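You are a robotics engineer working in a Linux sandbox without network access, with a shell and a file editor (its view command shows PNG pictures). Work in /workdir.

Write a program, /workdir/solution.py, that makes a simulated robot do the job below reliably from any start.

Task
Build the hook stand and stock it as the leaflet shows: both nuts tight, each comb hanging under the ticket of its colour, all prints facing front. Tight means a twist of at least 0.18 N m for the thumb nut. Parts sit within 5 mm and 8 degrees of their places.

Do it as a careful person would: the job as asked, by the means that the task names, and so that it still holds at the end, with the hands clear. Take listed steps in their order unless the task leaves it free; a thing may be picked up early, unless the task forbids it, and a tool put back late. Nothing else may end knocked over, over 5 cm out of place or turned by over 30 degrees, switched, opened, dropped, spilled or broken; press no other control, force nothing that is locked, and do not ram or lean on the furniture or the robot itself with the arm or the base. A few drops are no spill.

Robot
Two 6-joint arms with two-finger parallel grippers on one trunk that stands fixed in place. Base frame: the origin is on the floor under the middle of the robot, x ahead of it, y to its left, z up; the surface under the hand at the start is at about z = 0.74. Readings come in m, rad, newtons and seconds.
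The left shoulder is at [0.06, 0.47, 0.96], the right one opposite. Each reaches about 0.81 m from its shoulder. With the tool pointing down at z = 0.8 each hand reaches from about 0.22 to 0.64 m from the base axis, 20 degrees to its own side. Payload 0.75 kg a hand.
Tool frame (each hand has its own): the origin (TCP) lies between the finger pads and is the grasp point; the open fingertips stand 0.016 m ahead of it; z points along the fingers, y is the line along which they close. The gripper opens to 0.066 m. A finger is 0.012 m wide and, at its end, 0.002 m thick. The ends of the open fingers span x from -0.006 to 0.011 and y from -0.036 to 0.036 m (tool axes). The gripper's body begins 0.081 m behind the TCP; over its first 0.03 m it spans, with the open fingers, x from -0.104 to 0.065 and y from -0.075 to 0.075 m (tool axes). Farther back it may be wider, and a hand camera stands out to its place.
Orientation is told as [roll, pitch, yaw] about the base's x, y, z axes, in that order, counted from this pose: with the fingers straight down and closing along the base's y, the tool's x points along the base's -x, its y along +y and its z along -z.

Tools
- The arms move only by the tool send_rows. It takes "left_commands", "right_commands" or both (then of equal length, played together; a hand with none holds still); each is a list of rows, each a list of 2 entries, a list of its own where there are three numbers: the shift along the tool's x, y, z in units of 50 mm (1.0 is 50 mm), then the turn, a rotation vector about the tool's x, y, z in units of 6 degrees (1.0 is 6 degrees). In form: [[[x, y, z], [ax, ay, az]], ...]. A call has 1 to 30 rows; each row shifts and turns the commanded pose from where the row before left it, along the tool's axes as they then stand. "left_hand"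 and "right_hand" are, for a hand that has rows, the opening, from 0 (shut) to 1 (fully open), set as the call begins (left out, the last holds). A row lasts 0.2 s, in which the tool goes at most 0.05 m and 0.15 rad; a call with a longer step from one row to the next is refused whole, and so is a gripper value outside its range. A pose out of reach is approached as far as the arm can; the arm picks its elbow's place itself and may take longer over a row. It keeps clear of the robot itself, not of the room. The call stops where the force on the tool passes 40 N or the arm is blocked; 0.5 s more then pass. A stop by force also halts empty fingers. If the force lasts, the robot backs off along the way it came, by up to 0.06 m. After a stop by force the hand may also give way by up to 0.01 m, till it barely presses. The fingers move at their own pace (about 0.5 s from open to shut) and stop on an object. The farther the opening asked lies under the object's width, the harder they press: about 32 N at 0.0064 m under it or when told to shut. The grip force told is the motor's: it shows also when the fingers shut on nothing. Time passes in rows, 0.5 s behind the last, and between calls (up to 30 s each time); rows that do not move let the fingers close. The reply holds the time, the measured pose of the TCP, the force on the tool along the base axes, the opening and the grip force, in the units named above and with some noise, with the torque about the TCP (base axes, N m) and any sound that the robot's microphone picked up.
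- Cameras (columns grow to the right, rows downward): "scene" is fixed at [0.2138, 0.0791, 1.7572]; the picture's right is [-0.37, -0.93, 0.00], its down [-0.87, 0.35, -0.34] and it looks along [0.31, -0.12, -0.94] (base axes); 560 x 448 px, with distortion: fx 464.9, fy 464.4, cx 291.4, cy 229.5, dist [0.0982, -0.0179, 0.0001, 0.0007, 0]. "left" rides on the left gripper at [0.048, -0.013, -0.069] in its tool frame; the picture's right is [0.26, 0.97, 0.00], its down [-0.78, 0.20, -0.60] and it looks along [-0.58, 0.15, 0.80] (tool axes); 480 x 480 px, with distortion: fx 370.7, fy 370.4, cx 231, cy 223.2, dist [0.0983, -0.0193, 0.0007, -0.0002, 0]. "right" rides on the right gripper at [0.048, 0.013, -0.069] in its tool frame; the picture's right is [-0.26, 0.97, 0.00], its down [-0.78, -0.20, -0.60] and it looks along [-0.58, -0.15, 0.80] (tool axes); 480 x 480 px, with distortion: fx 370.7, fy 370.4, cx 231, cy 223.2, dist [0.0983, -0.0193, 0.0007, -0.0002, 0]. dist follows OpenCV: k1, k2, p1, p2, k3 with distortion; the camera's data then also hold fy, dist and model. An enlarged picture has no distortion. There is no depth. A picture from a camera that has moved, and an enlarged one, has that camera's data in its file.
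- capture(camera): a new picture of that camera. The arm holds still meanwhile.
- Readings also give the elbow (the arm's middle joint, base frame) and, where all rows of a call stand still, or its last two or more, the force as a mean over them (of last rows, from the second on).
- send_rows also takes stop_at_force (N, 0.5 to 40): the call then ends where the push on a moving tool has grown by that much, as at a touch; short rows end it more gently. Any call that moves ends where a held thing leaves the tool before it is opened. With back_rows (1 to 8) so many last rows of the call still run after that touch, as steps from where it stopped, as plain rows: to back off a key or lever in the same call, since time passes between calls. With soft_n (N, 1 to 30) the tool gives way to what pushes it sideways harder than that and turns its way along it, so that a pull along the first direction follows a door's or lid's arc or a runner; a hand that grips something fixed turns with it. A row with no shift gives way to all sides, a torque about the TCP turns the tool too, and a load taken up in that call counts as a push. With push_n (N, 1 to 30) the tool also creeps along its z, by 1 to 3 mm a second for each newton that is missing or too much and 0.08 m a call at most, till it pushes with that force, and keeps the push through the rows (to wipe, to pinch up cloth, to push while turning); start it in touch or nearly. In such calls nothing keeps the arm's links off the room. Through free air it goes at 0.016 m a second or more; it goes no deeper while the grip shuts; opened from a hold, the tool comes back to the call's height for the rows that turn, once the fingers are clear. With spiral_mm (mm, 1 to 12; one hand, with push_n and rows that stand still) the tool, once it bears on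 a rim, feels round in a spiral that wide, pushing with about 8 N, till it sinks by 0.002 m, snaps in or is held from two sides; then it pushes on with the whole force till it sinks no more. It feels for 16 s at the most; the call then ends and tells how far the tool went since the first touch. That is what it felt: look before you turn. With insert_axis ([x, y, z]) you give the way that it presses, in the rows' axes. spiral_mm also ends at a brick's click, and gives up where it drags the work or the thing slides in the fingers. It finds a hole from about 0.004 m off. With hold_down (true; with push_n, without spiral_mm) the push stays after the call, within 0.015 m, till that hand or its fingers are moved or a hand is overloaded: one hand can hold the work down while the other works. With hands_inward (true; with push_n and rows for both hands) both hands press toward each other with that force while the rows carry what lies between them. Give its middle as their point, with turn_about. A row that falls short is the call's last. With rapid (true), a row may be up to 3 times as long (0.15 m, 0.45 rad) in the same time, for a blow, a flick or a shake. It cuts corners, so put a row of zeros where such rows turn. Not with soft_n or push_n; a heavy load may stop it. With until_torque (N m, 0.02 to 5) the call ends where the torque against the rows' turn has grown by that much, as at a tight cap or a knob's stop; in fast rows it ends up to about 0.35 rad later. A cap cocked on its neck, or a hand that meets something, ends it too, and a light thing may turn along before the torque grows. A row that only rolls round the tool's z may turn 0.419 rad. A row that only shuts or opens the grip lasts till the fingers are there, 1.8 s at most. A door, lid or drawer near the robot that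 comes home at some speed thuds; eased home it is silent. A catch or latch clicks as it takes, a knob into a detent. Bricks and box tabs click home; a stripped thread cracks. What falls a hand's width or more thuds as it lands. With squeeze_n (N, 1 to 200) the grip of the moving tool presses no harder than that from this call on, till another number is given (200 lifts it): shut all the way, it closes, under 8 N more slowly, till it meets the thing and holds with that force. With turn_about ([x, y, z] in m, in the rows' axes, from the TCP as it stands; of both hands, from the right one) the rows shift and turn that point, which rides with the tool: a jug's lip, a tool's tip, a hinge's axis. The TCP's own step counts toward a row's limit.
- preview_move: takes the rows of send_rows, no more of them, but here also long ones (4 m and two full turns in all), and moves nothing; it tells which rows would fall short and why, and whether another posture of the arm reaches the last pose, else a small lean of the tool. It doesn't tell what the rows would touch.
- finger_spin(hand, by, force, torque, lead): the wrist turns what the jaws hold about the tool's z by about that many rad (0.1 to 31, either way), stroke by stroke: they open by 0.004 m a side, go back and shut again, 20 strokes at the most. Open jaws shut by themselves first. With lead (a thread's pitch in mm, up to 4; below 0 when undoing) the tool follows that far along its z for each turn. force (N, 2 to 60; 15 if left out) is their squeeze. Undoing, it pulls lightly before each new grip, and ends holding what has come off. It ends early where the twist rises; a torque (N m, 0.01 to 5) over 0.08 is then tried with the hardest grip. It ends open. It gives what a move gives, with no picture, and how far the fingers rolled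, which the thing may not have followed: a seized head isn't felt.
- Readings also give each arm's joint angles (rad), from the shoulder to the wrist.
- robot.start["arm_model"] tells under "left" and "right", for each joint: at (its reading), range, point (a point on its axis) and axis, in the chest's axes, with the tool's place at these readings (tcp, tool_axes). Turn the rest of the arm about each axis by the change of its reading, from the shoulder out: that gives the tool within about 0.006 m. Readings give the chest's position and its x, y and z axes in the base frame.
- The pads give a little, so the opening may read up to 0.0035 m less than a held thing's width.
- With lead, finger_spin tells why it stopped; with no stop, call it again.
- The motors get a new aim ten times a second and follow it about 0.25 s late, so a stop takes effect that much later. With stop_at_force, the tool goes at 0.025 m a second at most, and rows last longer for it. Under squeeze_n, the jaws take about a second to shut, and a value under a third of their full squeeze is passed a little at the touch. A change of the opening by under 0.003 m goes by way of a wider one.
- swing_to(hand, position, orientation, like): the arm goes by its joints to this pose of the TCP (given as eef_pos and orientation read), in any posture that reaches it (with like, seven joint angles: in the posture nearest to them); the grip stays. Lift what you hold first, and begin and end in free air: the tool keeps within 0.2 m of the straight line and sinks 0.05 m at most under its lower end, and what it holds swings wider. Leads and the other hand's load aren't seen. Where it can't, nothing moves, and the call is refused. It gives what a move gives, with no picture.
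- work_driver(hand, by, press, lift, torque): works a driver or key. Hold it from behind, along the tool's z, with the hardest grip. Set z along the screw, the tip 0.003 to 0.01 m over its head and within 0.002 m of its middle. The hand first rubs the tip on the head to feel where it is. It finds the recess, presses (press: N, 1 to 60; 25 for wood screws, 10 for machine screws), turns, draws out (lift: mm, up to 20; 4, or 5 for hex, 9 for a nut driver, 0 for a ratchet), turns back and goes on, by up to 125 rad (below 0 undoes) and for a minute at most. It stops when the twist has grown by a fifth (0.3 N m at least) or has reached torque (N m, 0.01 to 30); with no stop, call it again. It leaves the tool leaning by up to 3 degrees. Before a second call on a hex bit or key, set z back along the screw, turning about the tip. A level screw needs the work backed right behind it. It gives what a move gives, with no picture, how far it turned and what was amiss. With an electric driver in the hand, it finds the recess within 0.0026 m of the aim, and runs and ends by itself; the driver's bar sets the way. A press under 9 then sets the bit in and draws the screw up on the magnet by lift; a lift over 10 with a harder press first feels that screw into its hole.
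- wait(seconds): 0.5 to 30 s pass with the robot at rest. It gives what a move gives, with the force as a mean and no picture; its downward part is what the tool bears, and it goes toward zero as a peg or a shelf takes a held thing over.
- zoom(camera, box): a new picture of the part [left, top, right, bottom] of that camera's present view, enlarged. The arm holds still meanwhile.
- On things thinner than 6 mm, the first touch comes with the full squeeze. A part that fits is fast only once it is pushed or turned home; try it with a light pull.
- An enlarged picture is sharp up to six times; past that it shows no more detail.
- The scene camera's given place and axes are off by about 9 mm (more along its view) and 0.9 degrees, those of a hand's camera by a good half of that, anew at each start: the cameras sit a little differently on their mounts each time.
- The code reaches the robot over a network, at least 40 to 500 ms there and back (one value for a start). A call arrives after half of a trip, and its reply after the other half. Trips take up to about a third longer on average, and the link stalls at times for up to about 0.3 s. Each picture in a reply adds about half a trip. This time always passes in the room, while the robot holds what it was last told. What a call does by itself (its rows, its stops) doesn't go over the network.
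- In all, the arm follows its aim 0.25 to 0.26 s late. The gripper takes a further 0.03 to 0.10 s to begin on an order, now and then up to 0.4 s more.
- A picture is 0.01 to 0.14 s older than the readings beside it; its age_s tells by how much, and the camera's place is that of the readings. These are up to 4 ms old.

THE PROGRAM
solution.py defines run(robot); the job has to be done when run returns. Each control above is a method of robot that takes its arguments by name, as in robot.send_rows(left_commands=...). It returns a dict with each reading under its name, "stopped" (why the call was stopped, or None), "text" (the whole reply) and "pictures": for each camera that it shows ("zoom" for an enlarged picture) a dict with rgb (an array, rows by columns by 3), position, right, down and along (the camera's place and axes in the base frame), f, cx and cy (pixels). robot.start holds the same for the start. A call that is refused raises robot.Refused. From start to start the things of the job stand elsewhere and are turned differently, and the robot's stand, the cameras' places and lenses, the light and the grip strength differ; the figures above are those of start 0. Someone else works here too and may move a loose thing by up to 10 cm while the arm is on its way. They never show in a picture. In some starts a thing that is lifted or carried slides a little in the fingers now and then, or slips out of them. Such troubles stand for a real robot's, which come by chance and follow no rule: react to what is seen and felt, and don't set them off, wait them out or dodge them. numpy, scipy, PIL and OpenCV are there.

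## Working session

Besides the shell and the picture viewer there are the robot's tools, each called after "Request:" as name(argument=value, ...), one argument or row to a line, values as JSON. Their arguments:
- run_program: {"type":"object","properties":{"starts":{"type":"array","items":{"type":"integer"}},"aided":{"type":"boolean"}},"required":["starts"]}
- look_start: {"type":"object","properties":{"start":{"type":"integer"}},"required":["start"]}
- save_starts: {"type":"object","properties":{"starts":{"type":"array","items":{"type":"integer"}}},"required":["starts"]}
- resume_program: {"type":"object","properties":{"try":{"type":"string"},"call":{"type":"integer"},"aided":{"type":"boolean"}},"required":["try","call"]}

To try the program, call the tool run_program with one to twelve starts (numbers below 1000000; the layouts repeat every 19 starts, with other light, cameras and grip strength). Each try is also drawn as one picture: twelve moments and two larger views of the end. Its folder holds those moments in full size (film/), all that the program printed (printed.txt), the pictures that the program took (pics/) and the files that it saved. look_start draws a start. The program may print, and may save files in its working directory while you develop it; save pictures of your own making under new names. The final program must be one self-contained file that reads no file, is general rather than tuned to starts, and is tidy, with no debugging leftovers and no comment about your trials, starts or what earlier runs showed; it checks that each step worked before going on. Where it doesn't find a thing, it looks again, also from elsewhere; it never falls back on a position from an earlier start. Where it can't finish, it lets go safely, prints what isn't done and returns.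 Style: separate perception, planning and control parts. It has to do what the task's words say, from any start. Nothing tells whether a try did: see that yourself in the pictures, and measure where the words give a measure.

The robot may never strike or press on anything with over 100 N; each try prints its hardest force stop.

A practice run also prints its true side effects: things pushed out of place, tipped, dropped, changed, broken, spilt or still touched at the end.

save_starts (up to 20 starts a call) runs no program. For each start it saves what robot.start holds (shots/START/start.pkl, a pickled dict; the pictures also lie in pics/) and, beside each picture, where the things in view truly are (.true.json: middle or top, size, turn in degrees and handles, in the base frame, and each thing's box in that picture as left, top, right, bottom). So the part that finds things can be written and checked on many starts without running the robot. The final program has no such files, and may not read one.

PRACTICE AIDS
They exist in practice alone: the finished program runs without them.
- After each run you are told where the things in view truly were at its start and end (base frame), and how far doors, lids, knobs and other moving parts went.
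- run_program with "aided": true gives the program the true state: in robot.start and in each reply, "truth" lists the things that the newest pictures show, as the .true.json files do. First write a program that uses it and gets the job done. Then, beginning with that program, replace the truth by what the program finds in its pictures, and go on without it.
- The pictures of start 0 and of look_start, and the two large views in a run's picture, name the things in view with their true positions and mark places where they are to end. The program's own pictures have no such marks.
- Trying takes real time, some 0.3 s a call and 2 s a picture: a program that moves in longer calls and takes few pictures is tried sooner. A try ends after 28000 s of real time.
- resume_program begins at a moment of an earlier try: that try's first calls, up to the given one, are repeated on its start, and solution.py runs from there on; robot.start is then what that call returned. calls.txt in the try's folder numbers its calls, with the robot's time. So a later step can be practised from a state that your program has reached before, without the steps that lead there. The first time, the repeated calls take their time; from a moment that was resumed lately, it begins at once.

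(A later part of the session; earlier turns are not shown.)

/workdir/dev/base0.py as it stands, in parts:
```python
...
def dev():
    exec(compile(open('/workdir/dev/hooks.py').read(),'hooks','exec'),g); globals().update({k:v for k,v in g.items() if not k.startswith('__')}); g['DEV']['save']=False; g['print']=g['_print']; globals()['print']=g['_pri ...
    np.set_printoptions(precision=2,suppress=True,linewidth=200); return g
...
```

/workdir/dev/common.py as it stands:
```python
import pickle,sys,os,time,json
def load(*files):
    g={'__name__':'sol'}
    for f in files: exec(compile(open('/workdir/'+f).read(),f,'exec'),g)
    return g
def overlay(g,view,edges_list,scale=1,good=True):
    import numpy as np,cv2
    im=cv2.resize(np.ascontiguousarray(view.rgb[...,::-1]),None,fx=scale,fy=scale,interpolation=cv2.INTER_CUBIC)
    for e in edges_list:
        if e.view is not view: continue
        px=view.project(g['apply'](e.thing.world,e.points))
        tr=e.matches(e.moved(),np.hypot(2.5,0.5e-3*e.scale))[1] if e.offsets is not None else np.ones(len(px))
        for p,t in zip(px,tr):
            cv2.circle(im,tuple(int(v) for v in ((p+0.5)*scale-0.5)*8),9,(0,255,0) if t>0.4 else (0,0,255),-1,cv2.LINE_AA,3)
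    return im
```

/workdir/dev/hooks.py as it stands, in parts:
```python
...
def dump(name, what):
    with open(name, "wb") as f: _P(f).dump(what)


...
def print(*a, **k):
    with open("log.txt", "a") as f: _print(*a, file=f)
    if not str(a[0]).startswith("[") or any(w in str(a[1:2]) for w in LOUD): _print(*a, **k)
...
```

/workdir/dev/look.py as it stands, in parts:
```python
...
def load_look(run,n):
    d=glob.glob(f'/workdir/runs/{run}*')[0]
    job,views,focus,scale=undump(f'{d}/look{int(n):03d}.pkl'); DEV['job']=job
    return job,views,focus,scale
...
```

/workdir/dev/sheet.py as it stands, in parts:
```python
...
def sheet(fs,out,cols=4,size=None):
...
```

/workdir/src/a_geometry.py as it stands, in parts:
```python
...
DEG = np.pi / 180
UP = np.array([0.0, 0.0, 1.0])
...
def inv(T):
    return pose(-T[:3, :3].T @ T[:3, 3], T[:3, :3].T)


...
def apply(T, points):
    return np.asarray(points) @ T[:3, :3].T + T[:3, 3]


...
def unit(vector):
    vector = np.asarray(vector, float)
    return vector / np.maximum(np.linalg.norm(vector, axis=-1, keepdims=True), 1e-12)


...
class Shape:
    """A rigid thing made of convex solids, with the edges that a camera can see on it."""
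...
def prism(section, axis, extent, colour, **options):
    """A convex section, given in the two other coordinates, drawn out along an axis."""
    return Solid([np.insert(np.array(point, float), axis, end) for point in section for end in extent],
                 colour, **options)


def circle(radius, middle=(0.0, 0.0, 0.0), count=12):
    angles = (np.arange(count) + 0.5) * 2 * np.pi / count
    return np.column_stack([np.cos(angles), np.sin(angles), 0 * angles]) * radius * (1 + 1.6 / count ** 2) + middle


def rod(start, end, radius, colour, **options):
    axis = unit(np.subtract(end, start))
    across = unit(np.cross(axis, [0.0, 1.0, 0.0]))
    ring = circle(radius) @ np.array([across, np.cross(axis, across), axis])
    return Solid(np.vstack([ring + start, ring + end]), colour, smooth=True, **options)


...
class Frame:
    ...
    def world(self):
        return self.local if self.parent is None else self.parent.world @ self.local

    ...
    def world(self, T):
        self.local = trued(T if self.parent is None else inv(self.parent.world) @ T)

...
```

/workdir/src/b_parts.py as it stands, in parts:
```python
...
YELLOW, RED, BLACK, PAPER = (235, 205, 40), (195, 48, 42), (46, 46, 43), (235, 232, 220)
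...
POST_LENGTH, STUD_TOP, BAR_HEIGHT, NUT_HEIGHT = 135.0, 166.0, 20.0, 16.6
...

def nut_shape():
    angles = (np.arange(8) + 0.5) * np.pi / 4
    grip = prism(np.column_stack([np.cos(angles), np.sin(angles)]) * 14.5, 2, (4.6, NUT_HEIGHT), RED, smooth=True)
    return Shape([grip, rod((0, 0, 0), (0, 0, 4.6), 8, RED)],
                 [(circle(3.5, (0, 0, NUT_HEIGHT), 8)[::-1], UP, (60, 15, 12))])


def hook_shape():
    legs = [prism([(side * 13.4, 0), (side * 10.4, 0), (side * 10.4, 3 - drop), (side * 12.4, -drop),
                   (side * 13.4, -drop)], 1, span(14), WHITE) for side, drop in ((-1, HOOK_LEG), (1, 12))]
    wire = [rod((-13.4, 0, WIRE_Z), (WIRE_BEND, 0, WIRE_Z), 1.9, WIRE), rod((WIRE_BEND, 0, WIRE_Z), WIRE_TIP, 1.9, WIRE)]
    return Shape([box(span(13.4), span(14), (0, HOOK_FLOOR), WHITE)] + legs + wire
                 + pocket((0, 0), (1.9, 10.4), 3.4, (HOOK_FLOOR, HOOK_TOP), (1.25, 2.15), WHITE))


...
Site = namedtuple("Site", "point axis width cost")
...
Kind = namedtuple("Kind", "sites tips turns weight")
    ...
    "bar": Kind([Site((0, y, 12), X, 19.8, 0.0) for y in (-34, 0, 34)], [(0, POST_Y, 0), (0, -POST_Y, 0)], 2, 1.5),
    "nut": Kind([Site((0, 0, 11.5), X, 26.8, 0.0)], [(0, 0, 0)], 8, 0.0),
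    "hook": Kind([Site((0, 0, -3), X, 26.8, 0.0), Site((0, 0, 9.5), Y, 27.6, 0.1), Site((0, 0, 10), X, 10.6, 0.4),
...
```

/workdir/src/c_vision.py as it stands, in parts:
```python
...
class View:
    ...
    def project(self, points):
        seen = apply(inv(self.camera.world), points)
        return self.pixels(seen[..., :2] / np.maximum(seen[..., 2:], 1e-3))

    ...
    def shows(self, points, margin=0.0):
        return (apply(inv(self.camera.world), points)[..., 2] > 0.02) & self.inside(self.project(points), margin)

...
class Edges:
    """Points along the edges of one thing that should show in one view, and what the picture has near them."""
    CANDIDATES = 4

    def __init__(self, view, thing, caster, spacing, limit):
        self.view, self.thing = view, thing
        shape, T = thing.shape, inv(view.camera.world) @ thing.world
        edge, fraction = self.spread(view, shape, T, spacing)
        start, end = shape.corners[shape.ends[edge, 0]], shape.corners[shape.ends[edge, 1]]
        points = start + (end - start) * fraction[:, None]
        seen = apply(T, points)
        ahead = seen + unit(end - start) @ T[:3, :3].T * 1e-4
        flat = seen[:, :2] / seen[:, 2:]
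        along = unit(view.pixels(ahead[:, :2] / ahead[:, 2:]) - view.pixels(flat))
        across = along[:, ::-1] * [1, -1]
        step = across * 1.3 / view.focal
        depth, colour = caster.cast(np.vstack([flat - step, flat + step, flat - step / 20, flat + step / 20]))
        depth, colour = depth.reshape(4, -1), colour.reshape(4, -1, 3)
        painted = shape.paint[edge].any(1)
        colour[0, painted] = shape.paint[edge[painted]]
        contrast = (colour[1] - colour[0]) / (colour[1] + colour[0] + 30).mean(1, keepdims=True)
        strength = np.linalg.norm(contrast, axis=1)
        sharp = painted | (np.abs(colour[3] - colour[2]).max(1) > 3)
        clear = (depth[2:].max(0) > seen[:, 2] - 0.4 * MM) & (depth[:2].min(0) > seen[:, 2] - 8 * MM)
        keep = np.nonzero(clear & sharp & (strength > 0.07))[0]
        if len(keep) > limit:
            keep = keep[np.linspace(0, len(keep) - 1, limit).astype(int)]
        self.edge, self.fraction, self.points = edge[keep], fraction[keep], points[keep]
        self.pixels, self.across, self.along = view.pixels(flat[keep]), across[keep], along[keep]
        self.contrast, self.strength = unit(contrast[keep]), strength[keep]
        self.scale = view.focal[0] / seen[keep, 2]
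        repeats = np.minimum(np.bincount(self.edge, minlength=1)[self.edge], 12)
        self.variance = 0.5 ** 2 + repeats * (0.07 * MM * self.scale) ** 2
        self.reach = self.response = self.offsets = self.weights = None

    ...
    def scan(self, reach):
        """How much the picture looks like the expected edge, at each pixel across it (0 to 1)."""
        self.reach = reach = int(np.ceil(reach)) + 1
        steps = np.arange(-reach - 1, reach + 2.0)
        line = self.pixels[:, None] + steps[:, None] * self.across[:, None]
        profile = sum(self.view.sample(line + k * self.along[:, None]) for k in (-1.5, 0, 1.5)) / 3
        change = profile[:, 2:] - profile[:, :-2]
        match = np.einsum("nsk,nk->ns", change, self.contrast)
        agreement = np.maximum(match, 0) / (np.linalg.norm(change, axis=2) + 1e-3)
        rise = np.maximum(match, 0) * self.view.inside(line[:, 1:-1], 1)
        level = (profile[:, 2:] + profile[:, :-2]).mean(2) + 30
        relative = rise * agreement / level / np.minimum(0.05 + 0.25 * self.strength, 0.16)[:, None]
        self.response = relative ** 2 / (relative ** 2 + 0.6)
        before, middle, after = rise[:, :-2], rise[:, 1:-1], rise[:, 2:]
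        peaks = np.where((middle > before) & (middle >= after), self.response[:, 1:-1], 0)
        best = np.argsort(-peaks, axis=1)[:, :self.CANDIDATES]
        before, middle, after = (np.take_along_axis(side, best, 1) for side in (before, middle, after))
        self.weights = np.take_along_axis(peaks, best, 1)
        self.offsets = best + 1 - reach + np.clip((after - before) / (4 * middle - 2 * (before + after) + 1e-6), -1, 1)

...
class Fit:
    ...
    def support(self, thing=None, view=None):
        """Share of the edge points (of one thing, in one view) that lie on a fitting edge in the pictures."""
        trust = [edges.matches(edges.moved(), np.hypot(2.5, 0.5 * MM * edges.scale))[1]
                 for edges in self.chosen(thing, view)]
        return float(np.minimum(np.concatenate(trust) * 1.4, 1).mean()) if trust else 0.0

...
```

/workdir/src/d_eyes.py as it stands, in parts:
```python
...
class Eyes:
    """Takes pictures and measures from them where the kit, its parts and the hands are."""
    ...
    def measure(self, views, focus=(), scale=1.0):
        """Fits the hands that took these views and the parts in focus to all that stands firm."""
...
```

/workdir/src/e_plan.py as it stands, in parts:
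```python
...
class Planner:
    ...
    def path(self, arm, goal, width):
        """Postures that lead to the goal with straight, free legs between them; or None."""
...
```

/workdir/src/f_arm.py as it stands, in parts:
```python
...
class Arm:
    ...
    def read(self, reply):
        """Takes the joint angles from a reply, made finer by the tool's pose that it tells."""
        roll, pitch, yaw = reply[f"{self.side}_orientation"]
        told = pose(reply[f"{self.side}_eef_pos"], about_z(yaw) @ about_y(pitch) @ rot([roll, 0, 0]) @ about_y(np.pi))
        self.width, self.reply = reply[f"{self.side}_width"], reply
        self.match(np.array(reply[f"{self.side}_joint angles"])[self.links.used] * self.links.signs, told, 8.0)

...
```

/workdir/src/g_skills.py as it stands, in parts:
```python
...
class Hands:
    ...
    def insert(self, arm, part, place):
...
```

```bash
cd /workdir && ls runs/ && grep -E "CHECKPOINT|CARRY|done;|SLIDE|slid|TROUBLE|search" runs/018_start0/log.txt | cut -c1-260; tail -20 runs/018_start14/log.txt | cut -c1-260; cat dev/look.py dev/sheet.py
```

```text
002_start0
003_start0
004_start0
005_start0
006_start0
007_start0
008_start1
008_start13
008_start8
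009_start8
010_start1
010_start8
011_start1
011_start10
011_start14
011_start15
011_start16
011_start3
011_start5
011_start7
012_start0
012_start1
013_start0
014_start0
015_start0
016_start0
017_start0
017_start14
018_start0
018_start14
[6 6s 13r]  search1 base [574.6  -5.9 740.1  -6.3   0. ] 5.1s
[6 6s 16r]  search2 bar [435.7 -30.4 740.1   2.2   0.1] 2.7s
[6 6s 17r]  search3 nut [ 384.3 -159.1  740.  -136.3    0. ] 1.3s
[6 6s 18r]  search4 nut [ 335.4   90.9  740.  -168.     0. ] 1.0s
[24 65s 61r] CHECKPOINT 24 calibrated
[24 65s 66r] CARRY nut right cost 7.53 width 27 open [44.8 44.8] from [ 384.3 -159.1  740.  -136.3    0. ] to [ 514.2 -367.6  746.   -89.6    0. ] depth 0 z [ 1.2 -1.3 -9.8] [ 1.7  0.  -9.8] xz -0.2 strain 0.00 0.00
[52 104s 101r]  done; misfit [1.9 0.6]
[52 104s 108r] CARRY nut left cost 4.06 width 27 open [44.8 44.8] from [ 335.4   90.9  740.  -168.     0. ] to [419.7 261.7 746.   90.4   0. ] depth 0 z [  0.   0. -10.] [  0.  -0. -10.] xz -0.0 strain 0.00 0.00
[80 144s 162r]  done; misfit [2.  0.2]
[80 144s 162r] CARRY bar right cost 6.77 width 20 open [37.8 37.8] from [435.7 -30.4 740.1   2.2   0.1] to [ 509.9 -460.7  740.    90.4    0. ] depth 0 z [-0.1  1.7 -9.8] [-1.7 -0.  -9.8] xz 0.2 strain 0.57 0.00
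[111 182s 307r]  done; misfit [1.3 0.5]
[111 182s 308r] SLIDE [574.5  -6.  740.   -6.1   0. ] to [382.6   0.  740.    0.4   0. ] [('left', [43.0, 150.0, 40.0], [0.8, 0.0, -0.6]), ('right', [43.0, -150.0, 40.0], [0.8, 0.0, -0.6])]
[157 242s 378r]  slid to [382.    0.5 740.    0.6   0. ]
[160 242s 380r] CHECKPOINT 160 upright
[160 242s 381r] CARRY upright left cost 2.83 width 20 open [38. 38.] from [650.8 243.4 746.    0.4   0. ] to [ 428.2 -148.3  753.8  -89.1    0.1] depth 30 z [ 8.7  0.1 -5. ] [ 0.1 -8.7 -5. ] xz -0.9 strain 0.52 0.69
[210 304s 446r]  done; misfit [0.8 0.7]
[210 304s 446r] CHECKPOINT 210 upright
[210 304s 446r] CARRY upright left cost 0.26 width 20 open [38. 38.] from [650.4 303.4 746.    0.4   0. ] to [424.1 151.6 753.5 -89.3   0.4] depth 30 z [ 5.   0.  -8.7] [ 0.  -5.  -8.7] xz -0.5 strain 0.03 0.00
[251 360s 512r]  done; misfit [0.4 0.6]
[251 360s 512r] CHECKPOINT 251 upright
[251 360s 513r] CARRY panel left cost 0.39 width 3 open [21. 21.] from [514.8 377.4 746.   90.4   0. ] to [425.5   1.4 754.    0.9   0.4] depth 18 z [ 3.4  0.  -9.4] [-0.  -3.4 -9.4] xz -0.3 strain 0.00 0.34
[302 434s 590r]  done; misfit [1.7 1.3]
[302 434s 590r] CHECKPOINT 302 panel
[302 434s 590r] CARRY bar right cost 2.46 width 20 open [29.8 37.8] from [ 509.1 -460.6  740.2   90.1    0.3] to [425.5   1.5 889.    0.9   0.1] depth 31 z [-3.4 -0.1 -9.4] [-0.   3.4 -9.4] xz 0.3 strain 0.27 0.48
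[422 577s 758r]  done; misfit [1.9 0.9]
[422 577s 758r] CHECKPOINT 422 bar
[48 106s 135r]    step err [2.1 0.8 0.8] 0.2d lag [ -2.4  -5.4   6.3 -19.2  -8.2  11.3] F [ 0.1 -0.1  4.3] s 3.3 off [1.8 0.7 0. ]
[49 107s 136r]    step err [1.4 0.3 1.3] 0.3d lag [ -2.1  -4.2   9.6 -17.4  -9.6  10.1] F [4.  2.  3.8] s 1.5 off [1.4 0.3 0.1]
[50 108s 137r]    step err [1.4 0.1 1.3] 0.6d lag [ -1.2  -2.4  11.7 -15.2  -9.6   5.3] F [1.9 1.3 7.7] s -0.2 off [1.9 0.2 0.1]
[51 109s 137r]    step err [2.  0.4 2.7] 0.7d lag [ -0.6   4.3   9.3 -11.3  -2.9   5.3] F [ 2.6  0.  12.9] s -0.5 off [ 2.   0.4 -0.1]
[53 111s 140r]   width 44.8 -> 45.3 force 0.0
[56 112s 144r]  look17 x1.0 020_zoom:0.76/626 021_right:0.57/626 | nut:0.85/64 | right hand [-0.   0.2 -0.3 -0.1  0.  -0. ]; nut [-1.1  0.3 -0.1 -0.  -0.   1. ] 0.5s
[56 112s 144r]  done; misfit [1.1 1. ]
[56 112s 149r] CARRY nut left cost 4.13 width 27 open [44.8 44.8] from [342.4 193.  740.  -29.6   0. ] to [363.1 377.4 746.  -90.    0. ] depth 0 z [-0.9 -1.5 -9.8] [-1.7  0.  -9.8] xz 0.2 strain 0.00 0.00
[56 112s 150r]   path left 1 0.1s
[59 124s 158r]  look18 x1.0 022_left:0.71/320 023_zoom:0.88/20 | nut:0.73/72 | left hand [-0.6  0.9  1.2 -0.6  0.  -0. ]; nut [-0.2  0.1  0.1 -0.   0.   9.4]; base [-0.1  0.3 -0.1 -0.1 -0.   0.1] 0.4s
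[61 127s 159r]    step err [ 0.4 -0.5  0.7] 0.5d lag [-0.3 -6.8 10.3 -6.3 -8.4  9.5] F [ 3.4 -0.2  4.3] 
[62 128s 159r]    step err [-1.5 -0.5  0.1] 0.4d lag [ 3.7 -5.1  7.9 -8.9 -8.   7.9] F [-3.3  3.7  3.2] 
[64 128s 163r]  look19 x1.0 024_left:0.71/188 025_zoom:0.87/63 | nut:0.65/71 | left hand [-0.3  0.4  0.   0.1  0.1 -0. ]; nut [-0.1  0.7  0.  -0.   0.   0. ]; base [ 0.3  0.2  0.   0.  -0.   0.1] 0.2s
[65 129s 164r]    step err [ 0.2 -0.3  0.1] 0.3d lag [ 2.3 -4.2  6.  -2.5 -3.9 -1.4] F [-1.9  2.3  3.8] 
[66 130s 165r]    step err [ 1.2  0.5 -0.3] 0.4d lag [-0.1 -5.4  6.9 -3.4 -2.2  1.3] F [-0.4  0.7  3.4] 
[67 131s 165r]    step err [-0.2  1.  -0.6] 0.1d lag [-2.  -7.5  8.4 -4.1 -7.2 -1.8] F [ 1.7 -0.3  3.6] 
[68 132s 166r]   width 0.0 -> 27.3 force 32.7
[69 133s 167r]   path left 2 0.2s
[73 138s 196r]  look20 x1.0 026_left:0.66/505 027_zoom:0.54/50 | nut:0.27/79 | left hand [ 0.1 -0.  -1.1  0.  -0.1 -0. ] 0.5s
[73 138s 196r]  look21 x3.5 026_left:0.67/498 027_zoom:0.54/50 | nut:0.28/72 | left hand [-0.   0.  -0.1 -0.  -0.  -0. ] 0.5s
"""python3 dev/look.py RUN N [N...]: redo measurement N and draw it"""
from base0 import *
globals().update({k:v for k,v in dev().items() if k[:2]!='__'})
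def load_look(run,n):
    d=glob.glob(f'/workdir/runs/{run}*')[0]
    job,views,focus,scale=undump(f'{d}/look{int(n):03d}.pkl'); DEV['job']=job
    return job,views,focus,scale
if __name__=='__main__':
    ims=[]
    for n in sys.argv[2:]:
        job,views,focus,scale=load_look(sys.argv[1],n)
        if scale is None:
            job.eyes.search(views,focus); fit=Fit(views,job.world.things()[1:],job.eyes.scenery(),{v.camera:doubt(1e-3,1e-3) for v in views}); fit.refine((1,))
        else: fit=job.eyes.measure(views,focus,scale)
        ims+=[draw(v,fit.edges) for v in views]
    sheet(ims,'pics/a.png',min(4,len(ims)) if len(ims)!=6 else 3)
import cv2,glob,sys,numpy as np,os
def sheet(fs,out,cols=4,size=None):
    ims=[]
    for f in fs:
        i=cv2.imread(f) if isinstance(f,str) else f
        if size: i=cv2.resize(i,(int(i.shape[1]*size/i.shape[0]),size),interpolation=cv2.INTER_AREA)
        if isinstance(f,str): cv2.putText(i,os.path.basename(f)[:-4],(3,14),0,0.5,(0,255,255),1)
        ims.append(i)
    H=max(i.shape[0] for i in ims); W=max(i.shape[1] for i in ims)
    rows=(len(ims)+cols-1)//cols
    M=np.zeros((rows*H,min(cols,len(ims))*W,3),np.uint8)
    for k,i in enumerate(ims): M[k//cols*H:k//cols*H+i.shape[0],k%cols*W:k%cols*W+i.shape[1]]=i
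    cv2.imwrite(out,M)
if __name__=='__main__':
    sheet(sys.argv[3:],'/workdir/pics/a.png',int(sys.argv[1]),int(sys.argv[2]))
```

View /workdir/start0/pics/000_scene.png

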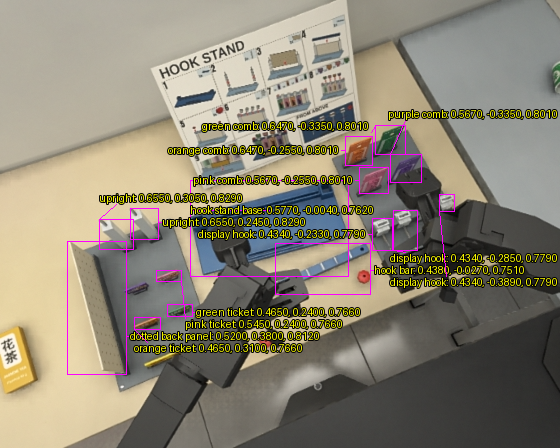

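```bash
cd /workdir && rm -f pics/a.png && cat dev/base0.py && python3 dev/look.py 018_start14 19 20
```

```text
import sys,glob; sys.path.insert(0,'/workdir/dev')
from common import *
from sheet import sheet
g=load(*sorted(f[9:] for f in glob.glob('/workdir/src/*.py'))); globals().update({k:v for k,v in g.items() if not k.startswith('__')})
np.set_printoptions(precision=2,suppress=True,linewidth=200)
U=np.array([1e3,1e3,1e3,57.3,57.3,57.3])
OFF=[(0,0),(-.1,-.1),(0,0),(0,-.1),(-.1,.05),(-.05,0),(-.1,0),(-.05,0),(-.05,.1),(-.1,.05),(-.05,.1),(-.05,0),(0,.05),(-.05,.05),(-.05,.1),(0,-.05),(-.05,-.1),(-.05,0),(-.05,.05)]
class Fake:
    def __init__(s,n): s.start=pickle.load(open(f'/workdir/shots/{n}/start.pkl','rb')); s.truth=json.load(open(f'/workdir/shots/{n}/pics/000_scene.true.json'))['things']
    def capture(s,camera): return {'pictures':{camera:s.start['pictures'][camera]}}
    def zoom(s,camera,box):
        p=dict(s.start['pictures'][camera]); v=View(p,None); k=v.size[0]/(box[2]-box[0])
        f=p['f']*k; lo=v.flats(np.array([(box[0]+box[2])/2,(box[1]+box[3])/2])); c=v.size/2-lo*f
        G=np.stack(np.meshgrid(*map(np.arange,v.size)),-1); im=cv2.remap(p['rgb'],np.float32(v.pixels((G-c)/f)),None,cv2.INTER_CUBIC)
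        q={k:p[k] for k in('position','right','down','along')}; q.update(rgb=im,f=f,cx=c[0],cy=c[1]); return {'pictures':{'zoom':q}}
class Replay:
    """pictures of a run, in order"""
    Refused=Exception
    def __init__(s,run):
        s.dir=f'/workdir/runs/{run}'; s.start=pickle.load(open(f'/workdir/shots/{int(run.split("start")[1])%19}/start.pkl','rb')); s.files=[f for f in sorted(glob.glob(s.dir+'/pics/*.png')) if '/000_' not in f]
    def capture(s,**k):
        f=s.files.pop(0); p=json.load(open(f[:-4]+'.json')); p['rgb']=cv2.imread(f)[...,::-1]; return {'pictures':{'x':p},'text':''}
    zoom=capture
def dev():
    exec(compile(open('/workdir/dev/hooks.py').read(),'hooks','exec'),g); globals().update({k:v for k,v in g.items() if not k.startswith('__')}); g['DEV']['save']=False; g['print']=g['_print']; globals()['print']=g['_print']
    np.set_printoptions(precision=2,suppress=True,linewidth=200); return g
def draw(view,edges,scale=1):
    view.rgb=np.uint8(view.image.clip(0,255)); return overlay(g,view,edges,scale)
[0 0s 0r]  look1 x1.0 024_left:0.71/188 025_zoom:0.87/63 | nut:0.65/71 | left hand [-0.3   0.41  0.04  0.09  0.07 -0.03]; nut [-0.09  0.74  0.02 -0.    0.    0.04]; base [ 0.33  0.18  0.01  0.01 -0.    0.11] 0.4s
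[0 0s 1r]  look2 x1.0 026_left:0.66/505 027_zoom:0.54/50 | nut:0.27/79 | left hand [ 0.11 -0.04 -1.09  0.04 -0.06 -0.  ] 0.6s
```

View /workdir/pics/a.png

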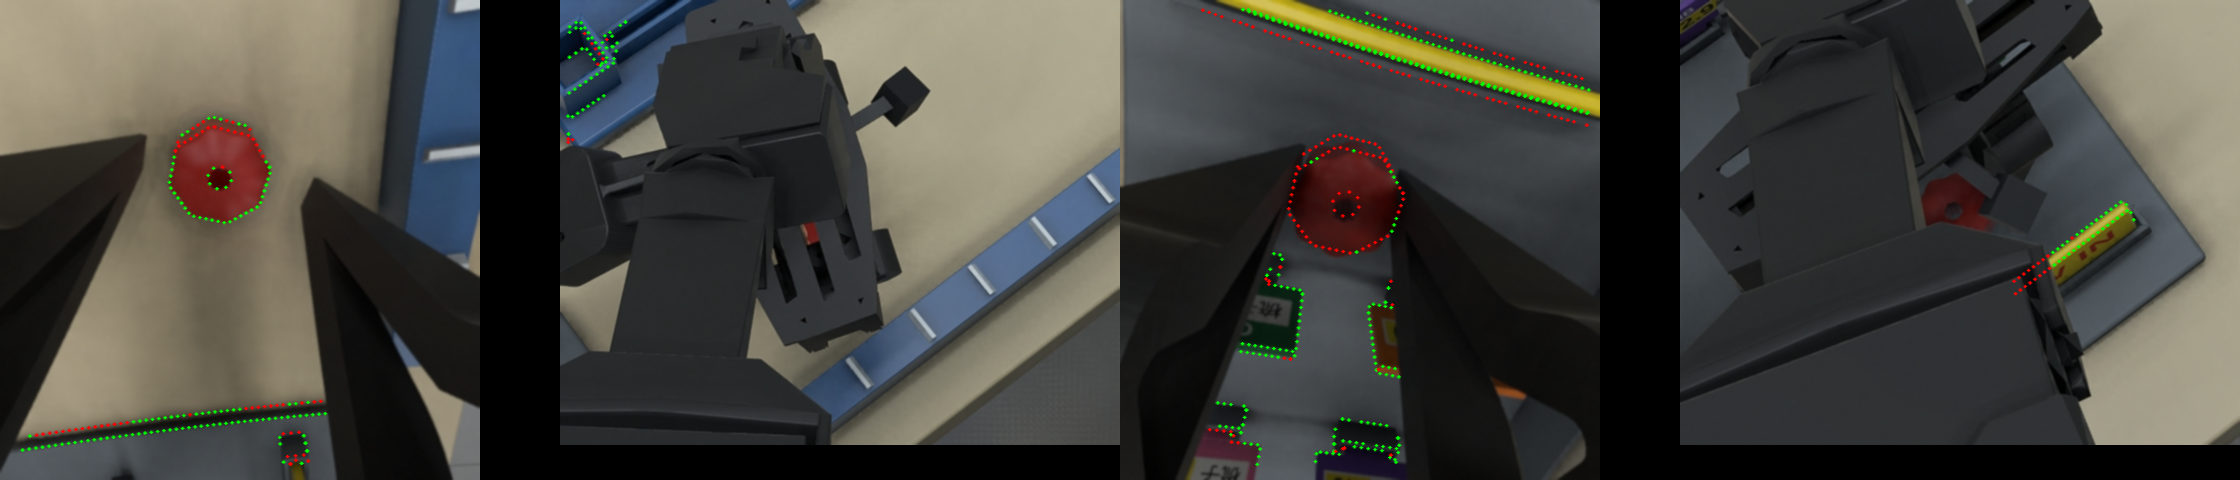

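```bash
cd /workdir && rm -f pics/a.png && cat > /tmp/n.py <<'E'
import sys; sys.path.insert(0,'/workdir/dev')
from look import *
ims=[]
for run,ns in (('018_start14',range(12,21)),('018_start0',range(12,26))):
  for n in ns:
    try: job,views,focus,scale=load_look(run,n)
    except Exception as e: continue
    if scale!=1 or not focus or focus[0].kind!='nut': continue
    for v in views:
        p=focus[0]; c=apply(p.world,[0,0,.009])
        if not v.shows(c,20): continue
        d=apply(inv(v.camera.world),c)[2]; r=int(0.022*v.focal[0]/d); x,y=v.project(c).astype(int)
        im=np.pad(v.image,((200,200),(200,200),(0,0)))[y+200-r:y+200+r,x+200-r:x+200+r]
        if (im[...,0]>1.8*im[...,1]).mean()<.15: continue
        im=np.uint8(255*(cv2.resize(im,(300,300),interpolation=cv2.INTER_CUBIC).clip(0,255)/255)**.7)[...,::-1].copy()
        cv2.putText(im,f'{run[-3:]} {n} {v.name[:-4]} {np.degrees(np.arccos(-unit(c-v.camera.world[:3,3])[2])):.0f}',(3,14),0,.5,(0,255,255)); ims.append(im)
sheet(ims,'pics/a.png',6)
E
python3 /tmp/n.py
```

```text
(no output)
```

View /workdir/pics/a.png

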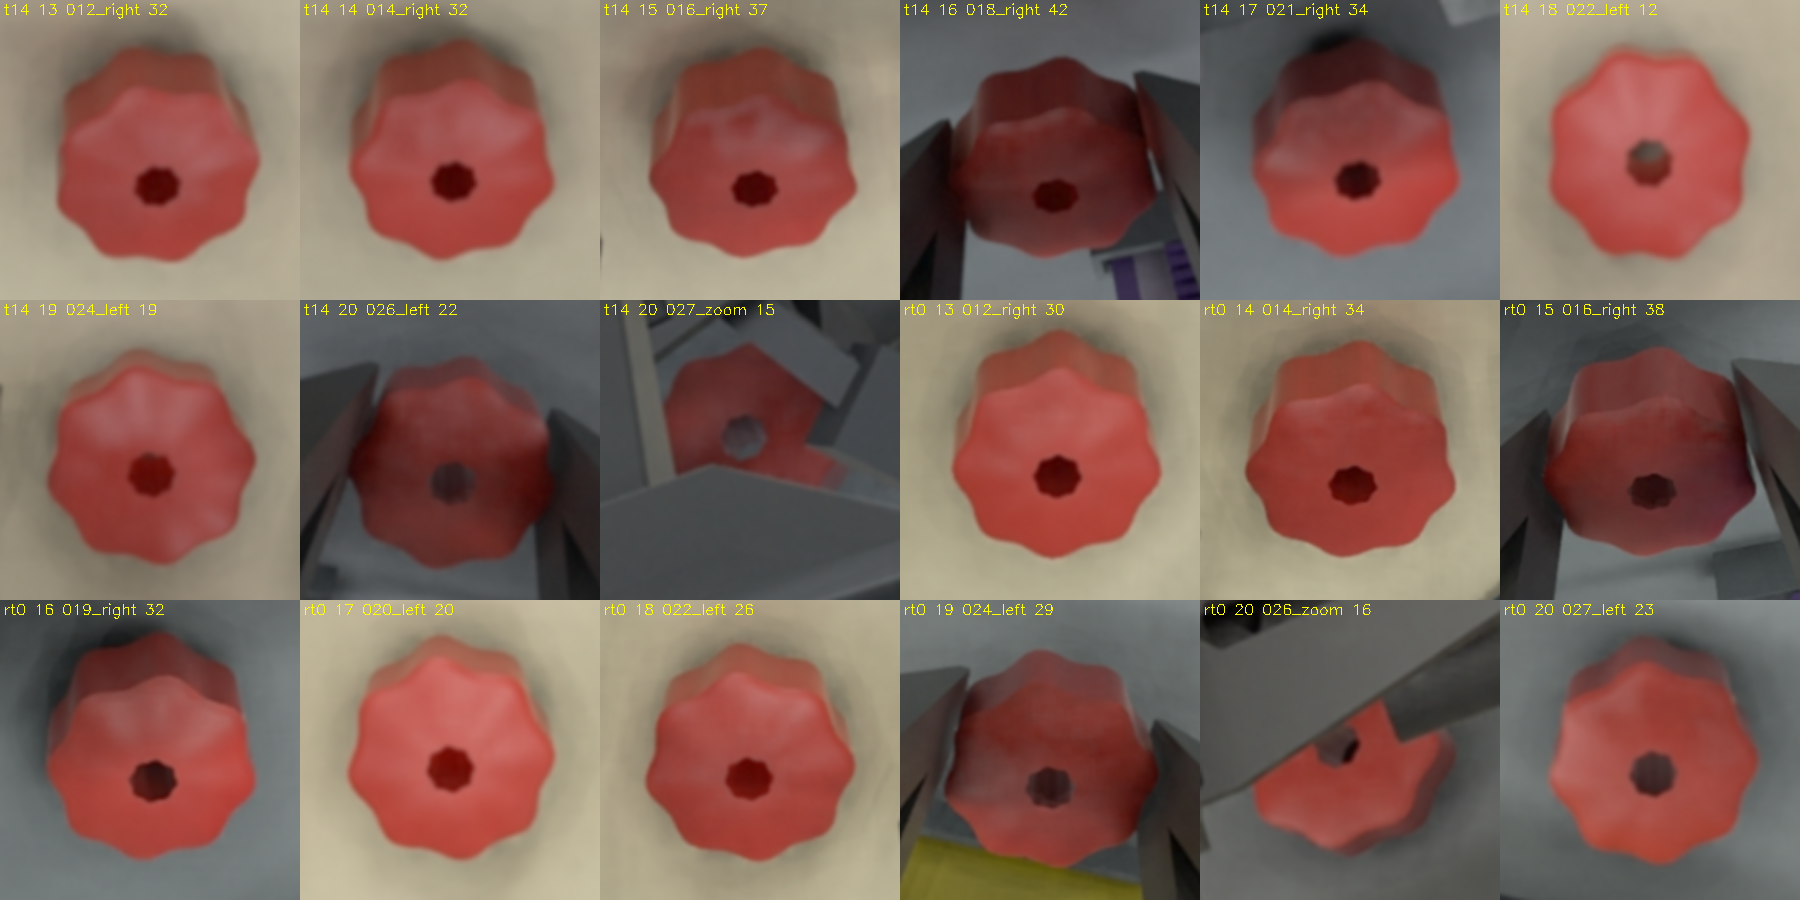

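```bash
cd /workdir && cp -r src /tmp/src_before && cat > dev/t_looks.py <<'E'
"""python3 dev/t_looks.py OUT RUN... : redo all logged measurements, store supports and results"""
from look import *
import pickle as pk
g=dev.__globals__['g']; g['say']=lambda *a:None
res={}
for run in sys.argv[2:]:
    for f in sorted(glob.glob(f'/workdir/runs/{run}/look*.pkl')):
        n=int(f[-7:-4])
        try: job,views,focus,scale=load_look(run,n)
        except Exception as e: print('skip',run,n,repr(e)[:60]); continue
        if scale!=1 or not focus: continue
        p=focus[0]; held=p.place is None
        fit=job.eyes.measure(views,focus,scale)
        ref=focus[1] if len(focus)>1 else job.world.table
        res[run,n]=(p.name,held,fit.seen[p],fit.support(),apply(inv(ref.world)@p.world,p.tips)*1e3)
pk.dump(res,open(sys.argv[1],'wb'))
E
(time python3 dev/t_looks.py /tmp/r0.pkl 018_start0 018_start14 013_start0 014_start0) 2>&1 | tail -8
python3 - <<'E'
import re
p='/workdir/src/c_vision.py'; s=open(p).read()
s=s.replace('''        contrast = (colour[1] - colour[0]) / (colour[1] + colour[0] + 30).mean(1, keepdims=True)
''','''        tints = colour[:2] / colour[:2].mean(2, keepdims=True)
        shading = 1 - 1 / (1 + 3 * ((tints[1] - tints[0]) ** 2).sum(1, keepdims=True))
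        contrast = (colour[1] - colour[0]) / (colour[1] + colour[0] + 30).mean(1, keepdims=True)
        contrast -= shading * contrast.mean(1, keepdims=True)
''')
s=s.replace('''        self.contrast, self.strength = unit(contrast[keep]), strength[keep]
''','''        self.contrast, self.strength, self.shading = unit(contrast[keep]), strength[keep], shading[keep, None]
''')
s=s.replace('''        change = profile[:, 2:] - profile[:, :-2]
''','''        change = profile[:, 2:] - profile[:, :-2]
        change -= self.shading * change.mean(2, keepdims=True)
''')
s=s.replace('''    """Points along the edges of one thing that should show in one view, and what the picture has near them."""
''','''    """Points along the edges of one thing that should show in one view, and what the picture has near them.

    The more the tints on the two sides of an edge differ, the less their brightness counts.
    """
''')
open(p,'w').write(s)
p='/workdir/src/b_parts.py'; s=open(p).read()
a=s.index('def nut_shape'); b=s.index('def hook_shape')
s=s[:a]+'''def nut_shape():
    return Shape([rod((0, 0, 4.6), (0, 0, NUT_HEIGHT), 13.9, RED), rod((0, 0, 0), (0, 0, 4.6), 8, RED)],
                 [(circle(3.2, (0, 0, NUT_HEIGHT), 8)[::-1], UP, (50, 30, 28))])


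'''+s[b:]
s=s.replace('"nut": Kind([Site((0, 0, 11.5), X, 26.8, 0.0)], [(0, 0, 0)], 8, 0.0)','"nut": Kind([Site((0, 0, 11.5), X, 27.8, 0.0)], [(0, 0, 0)], 12, 0.0)')
open(p,'w').write(s)
E
(time python3 dev/t_looks.py /tmp/r1.pkl 018_start0 018_start14 013_start0 014_start0) 2>&1 | tail -4
cat > dev/cmp.py <<'E'
import pickle,sys,numpy as np
a,b=(pickle.load(open(f,'rb')) for f in sys.argv[1:3]); G={}
for k in a:
    if k in b: G.setdefault(a[k][:2],[]).append((a[k][2],b[k][2],a[k][3],b[k][3],np.abs(a[k][4]-b[k][4]).max()))
for k,v in G.items():
    v=np.array(v); print(k,len(v),'seen mean %.2f>%.2f min %.2f>%.2f  all %.2f>%.2f  shift med %.2f max %.2f'%(*v[:,:2].mean(0),*v[:,:2].min(0),*v[:,2:4].mean(0),np.median(v[:,4]),v[:,4].max()))
E
python3 dev/cmp.py /tmp/r0.pkl /tmp/r1.pkl
```

```text
real	0m59.989s
user	1m3.395s
sys	0m0.930s

real	1m0.798s
user	1m5.001s
sys	0m0.568s
('nut', False) 12 seen mean 0.71>0.51 min 0.60>0.39  all 0.72>0.66  shift med 0.24 max 0.77
('nut', True) 4 seen mean 0.47>0.40 min 0.27>0.37  all 0.67>0.64  shift med 1.01 max 1.60
('bar', False) 6 seen mean 0.65>0.58 min 0.60>0.48  all 0.70>0.65  shift med 0.29 max 0.95
('bar', True) 9 seen mean 0.62>0.54 min 0.59>0.51  all 0.63>0.59  shift med 0.28 max 1.40
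('base', False) 11 seen mean 0.81>0.78 min 0.47>0.44  all 0.81>0.78  shift med 0.07 max 0.59
('upright', False) 6 seen mean 0.80>0.79 min 0.53>0.49  all 0.81>0.80  shift med 0.01 max 0.12
('upright', True) 4 seen mean 0.70>0.68 min 0.53>0.50  all 0.74>0.72  shift med 0.06 max 0.13
('panel', False) 3 seen mean 0.61>0.59 min 0.33>0.33  all 0.68>0.68  shift med 0.02 max 0.23
('panel', True) 2 seen mean 0.77>0.71 min 0.72>0.61  all 0.72>0.69  shift med 0.11 max 0.15
```

```bash
cd /workdir && cp /tmp/src_before/c_vision.py src/c_vision.py && python3 dev/t_looks.py /tmp/r1.pkl 018_start0 018_start14 && python3 dev/cmp.py /tmp/r0.pkl /tmp/r1.pkl | head -2; rm -f pics/a.png; python3 dev/look.py 018_start14 13 16 19 20
```

```text
('nut', False) 12 seen mean 0.71>0.58 min 0.60>0.49  all 0.72>0.69  shift med 0.26 max 0.37
('nut', True) 4 seen mean 0.47>0.40 min 0.27>0.30  all 0.67>0.65  shift med 0.34 max 1.71
[0 0s 0r]  look1 x1.0 012_right:0.75/440 013_zoom:0.81/174 | nut:0.64/75 | right hand [ 0.48  0.34 -1.33 -0.03  0.07 -0.01]; nut [-0.2   0.11 -0.04 -0.01  0.01 -2.62]; base [ 0.1  -0.27 -0.08 -0.08  0.01 -0.04] 0.4s
[0 0s 1r]  look2 x1.0 018_right:0.63/361 019_zoom:0.77/526 | nut:0.48/82 | right hand [ 0.29  1.13  0.45  0.03 -0.01  0.08]; nut [-0.12 -0.15 -1.22  0.51  0.66  0.28] 0.4s
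[0 0s 1r]  look3 x1.0 024_left:0.65/191 025_zoom:0.87/63 | nut:0.49/74 | left hand [-0.27  0.15  0.36  0.04  0.08 -0.03]; nut [ 0.03  0.87  0.   -0.   -0.   -0.46]; base [ 0.33  0.18  0.01  0.01 -0.    0.11] 0.2s
[0 0s 2r]  look4 x1.0 026_left:0.66/502 027_zoom:0.54/50 | nut:0.40/76 | left hand [ 0.11 -0.04 -1.09  0.04 -0.06 -0.  ] 0.5s
```

View /workdir/pics/a.png

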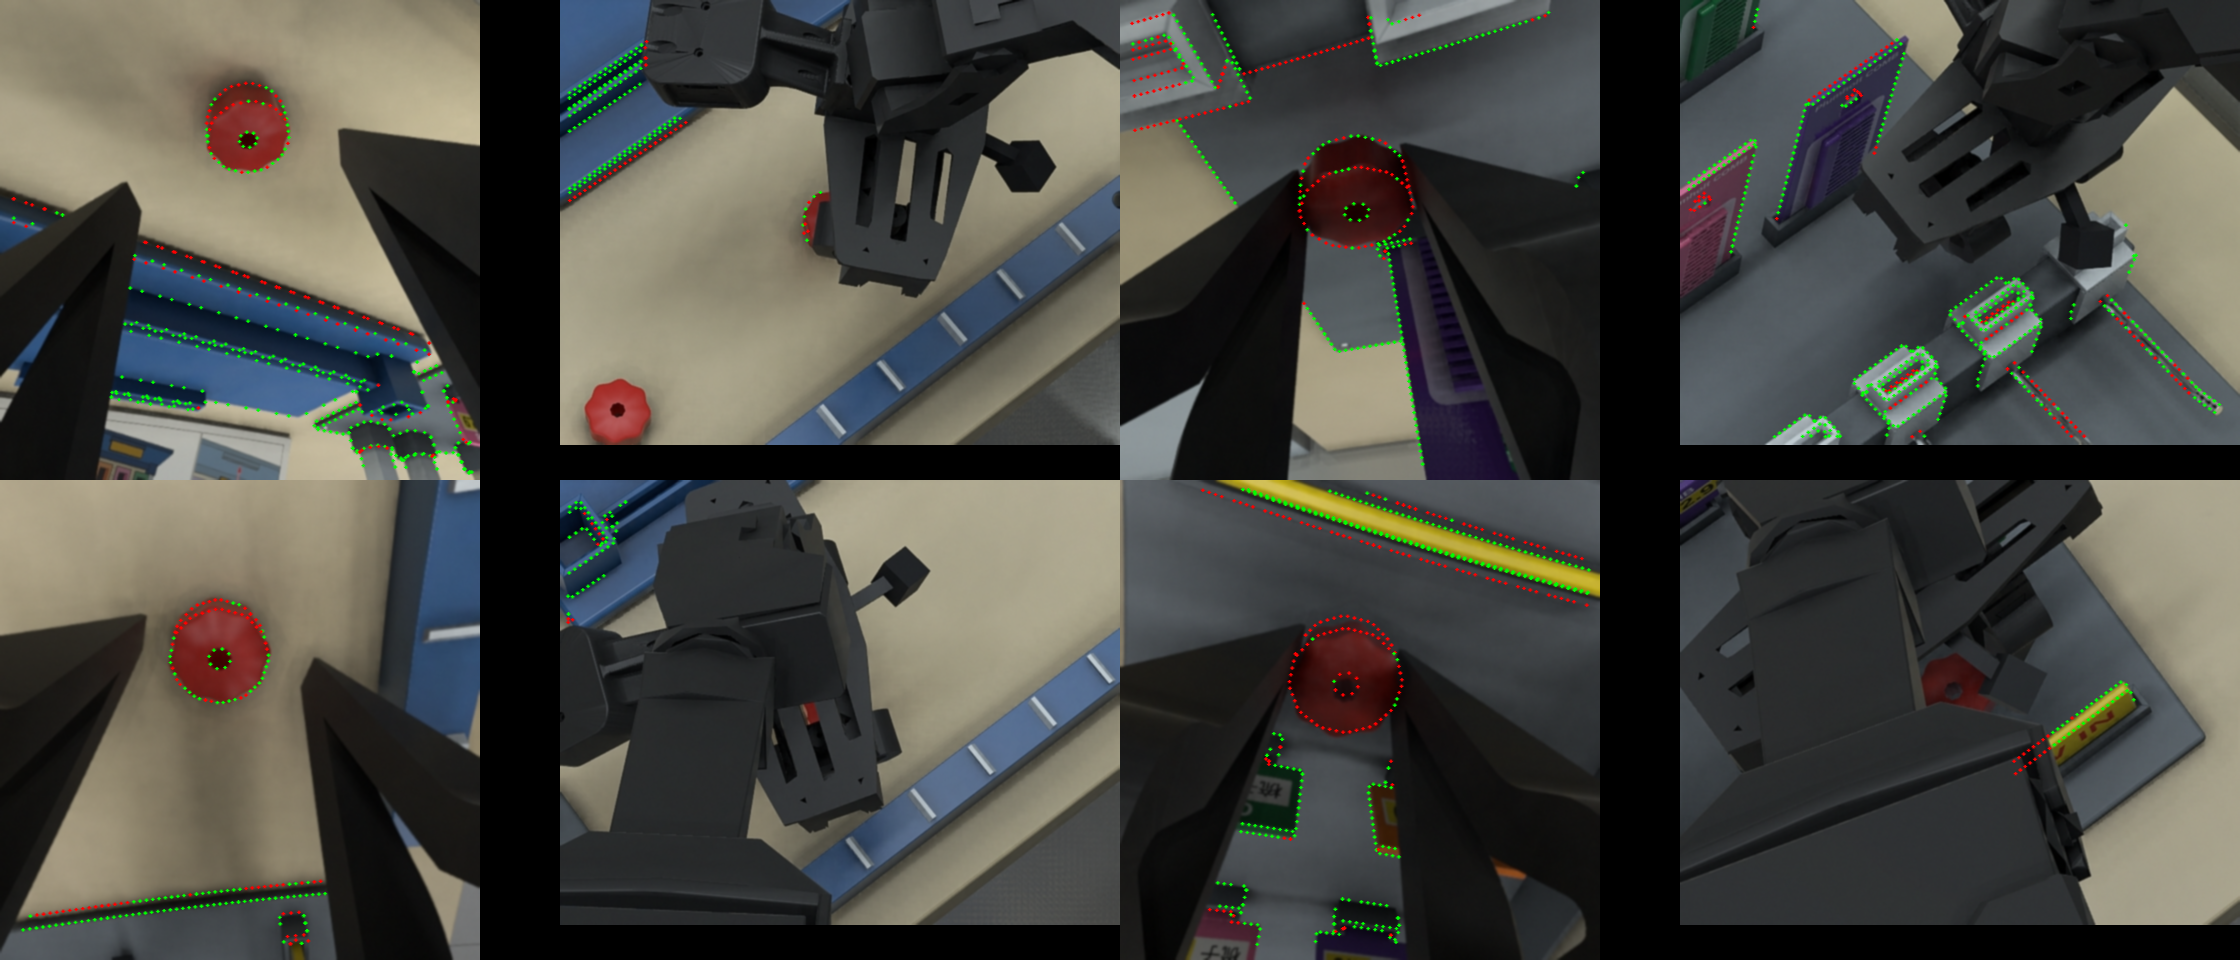

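```bash
cd /workdir && cp /tmp/src_before/b_parts.py src/b_parts.py && cat > /tmp/n2.py <<'E'
import sys; sys.path.insert(0,'/workdir/dev')
from look import *
G=dev.__globals__['g']; G['say']=lambda *a:None
L=[]
for run,ns in (('018_start14',range(12,21)),('018_start0',range(12,26))):
  for n in ns:
    try: job,views,focus,scale=load_look(run,n)
    except Exception as e: continue
    if scale==1 and focus and focus[0].kind=='nut': L.append((run,n))
def shape(R,z0,z1,hole,col,only):
    angles=(np.arange(8)+.5)*np.pi/4
    grip=prism(np.column_stack([np.cos(angles),np.sin(angles)])*R,2,(z0,z1),col,smooth=True)
    s=Shape([grip,rod((0,0,0),(0,0,z0),8,col)],[(circle(hole,(0,0,z1),8)[::-1],UP,(50,25,22))])
    if only: s.outline_only[:-8]=True
    return s
old=Eyes.doubt_of
def dd(self,part,scale=1.):
    d=old(self,part,scale)
    if part.kind=='nut' and part.place is None: d.sizes[5]=15*DEG
    return d
Eyes.doubt_of=dd
for v in [(14.5,4.6,16.6,3.5,RED,0),(14.5,4.6,16.6,3.2,RED,1),(14.5,4.6,16.6,3.2,(150,38,35),1),(14.2,4.6,16.6,3.2,(150,38,35),1),(14.5,6,16.6,3.2,(150,38,35),1),(14.5,4.6,16,3.2,(150,38,35),1),(14.2,4.6,16,3.2,(120,30,28),1)]:
    r={0:[],1:[]}
    for run,n in L:
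        job,views,focus,scale=load_look(run,n); p=focus[0]; p.shape=shape(*v)
        fit=job.eyes.measure(views,focus,1.); r[p.place is None].append(fit.seen[p])
    print(v,np.mean(r[0]).round(2),np.min(r[0]).round(2),np.round(r[1],2))
E
python3 /tmp/n2.py
```

```text
(14.5, 4.6, 16.6, 3.5, (195, 48, 42), 0) 0.71 0.6 [0.62 0.5  0.41 0.58]
(14.5, 4.6, 16.6, 3.2, (195, 48, 42), 1) 0.8 0.73 [0.65 0.58 0.5  0.73]
(14.5, 4.6, 16.6, 3.2, (150, 38, 35), 1) 0.77 0.63 [0.77 0.68 0.67 0.7 ]
(14.2, 4.6, 16.6, 3.2, (150, 38, 35), 1) 0.75 0.6 [0.78 0.69 0.67 0.7 ]
(14.5, 6, 16.6, 3.2, (150, 38, 35), 1) 0.75 0.59 [0.76 0.67 0.66 0.67]
(14.5, 4.6, 16, 3.2, (150, 38, 35), 1) 0.77 0.64 [0.77 0.68 0.67 0.69]
(14.2, 4.6, 16, 3.2, (120, 30, 28), 1) 0.69 0.49 [0.79 0.69 0.7  0.66]
```

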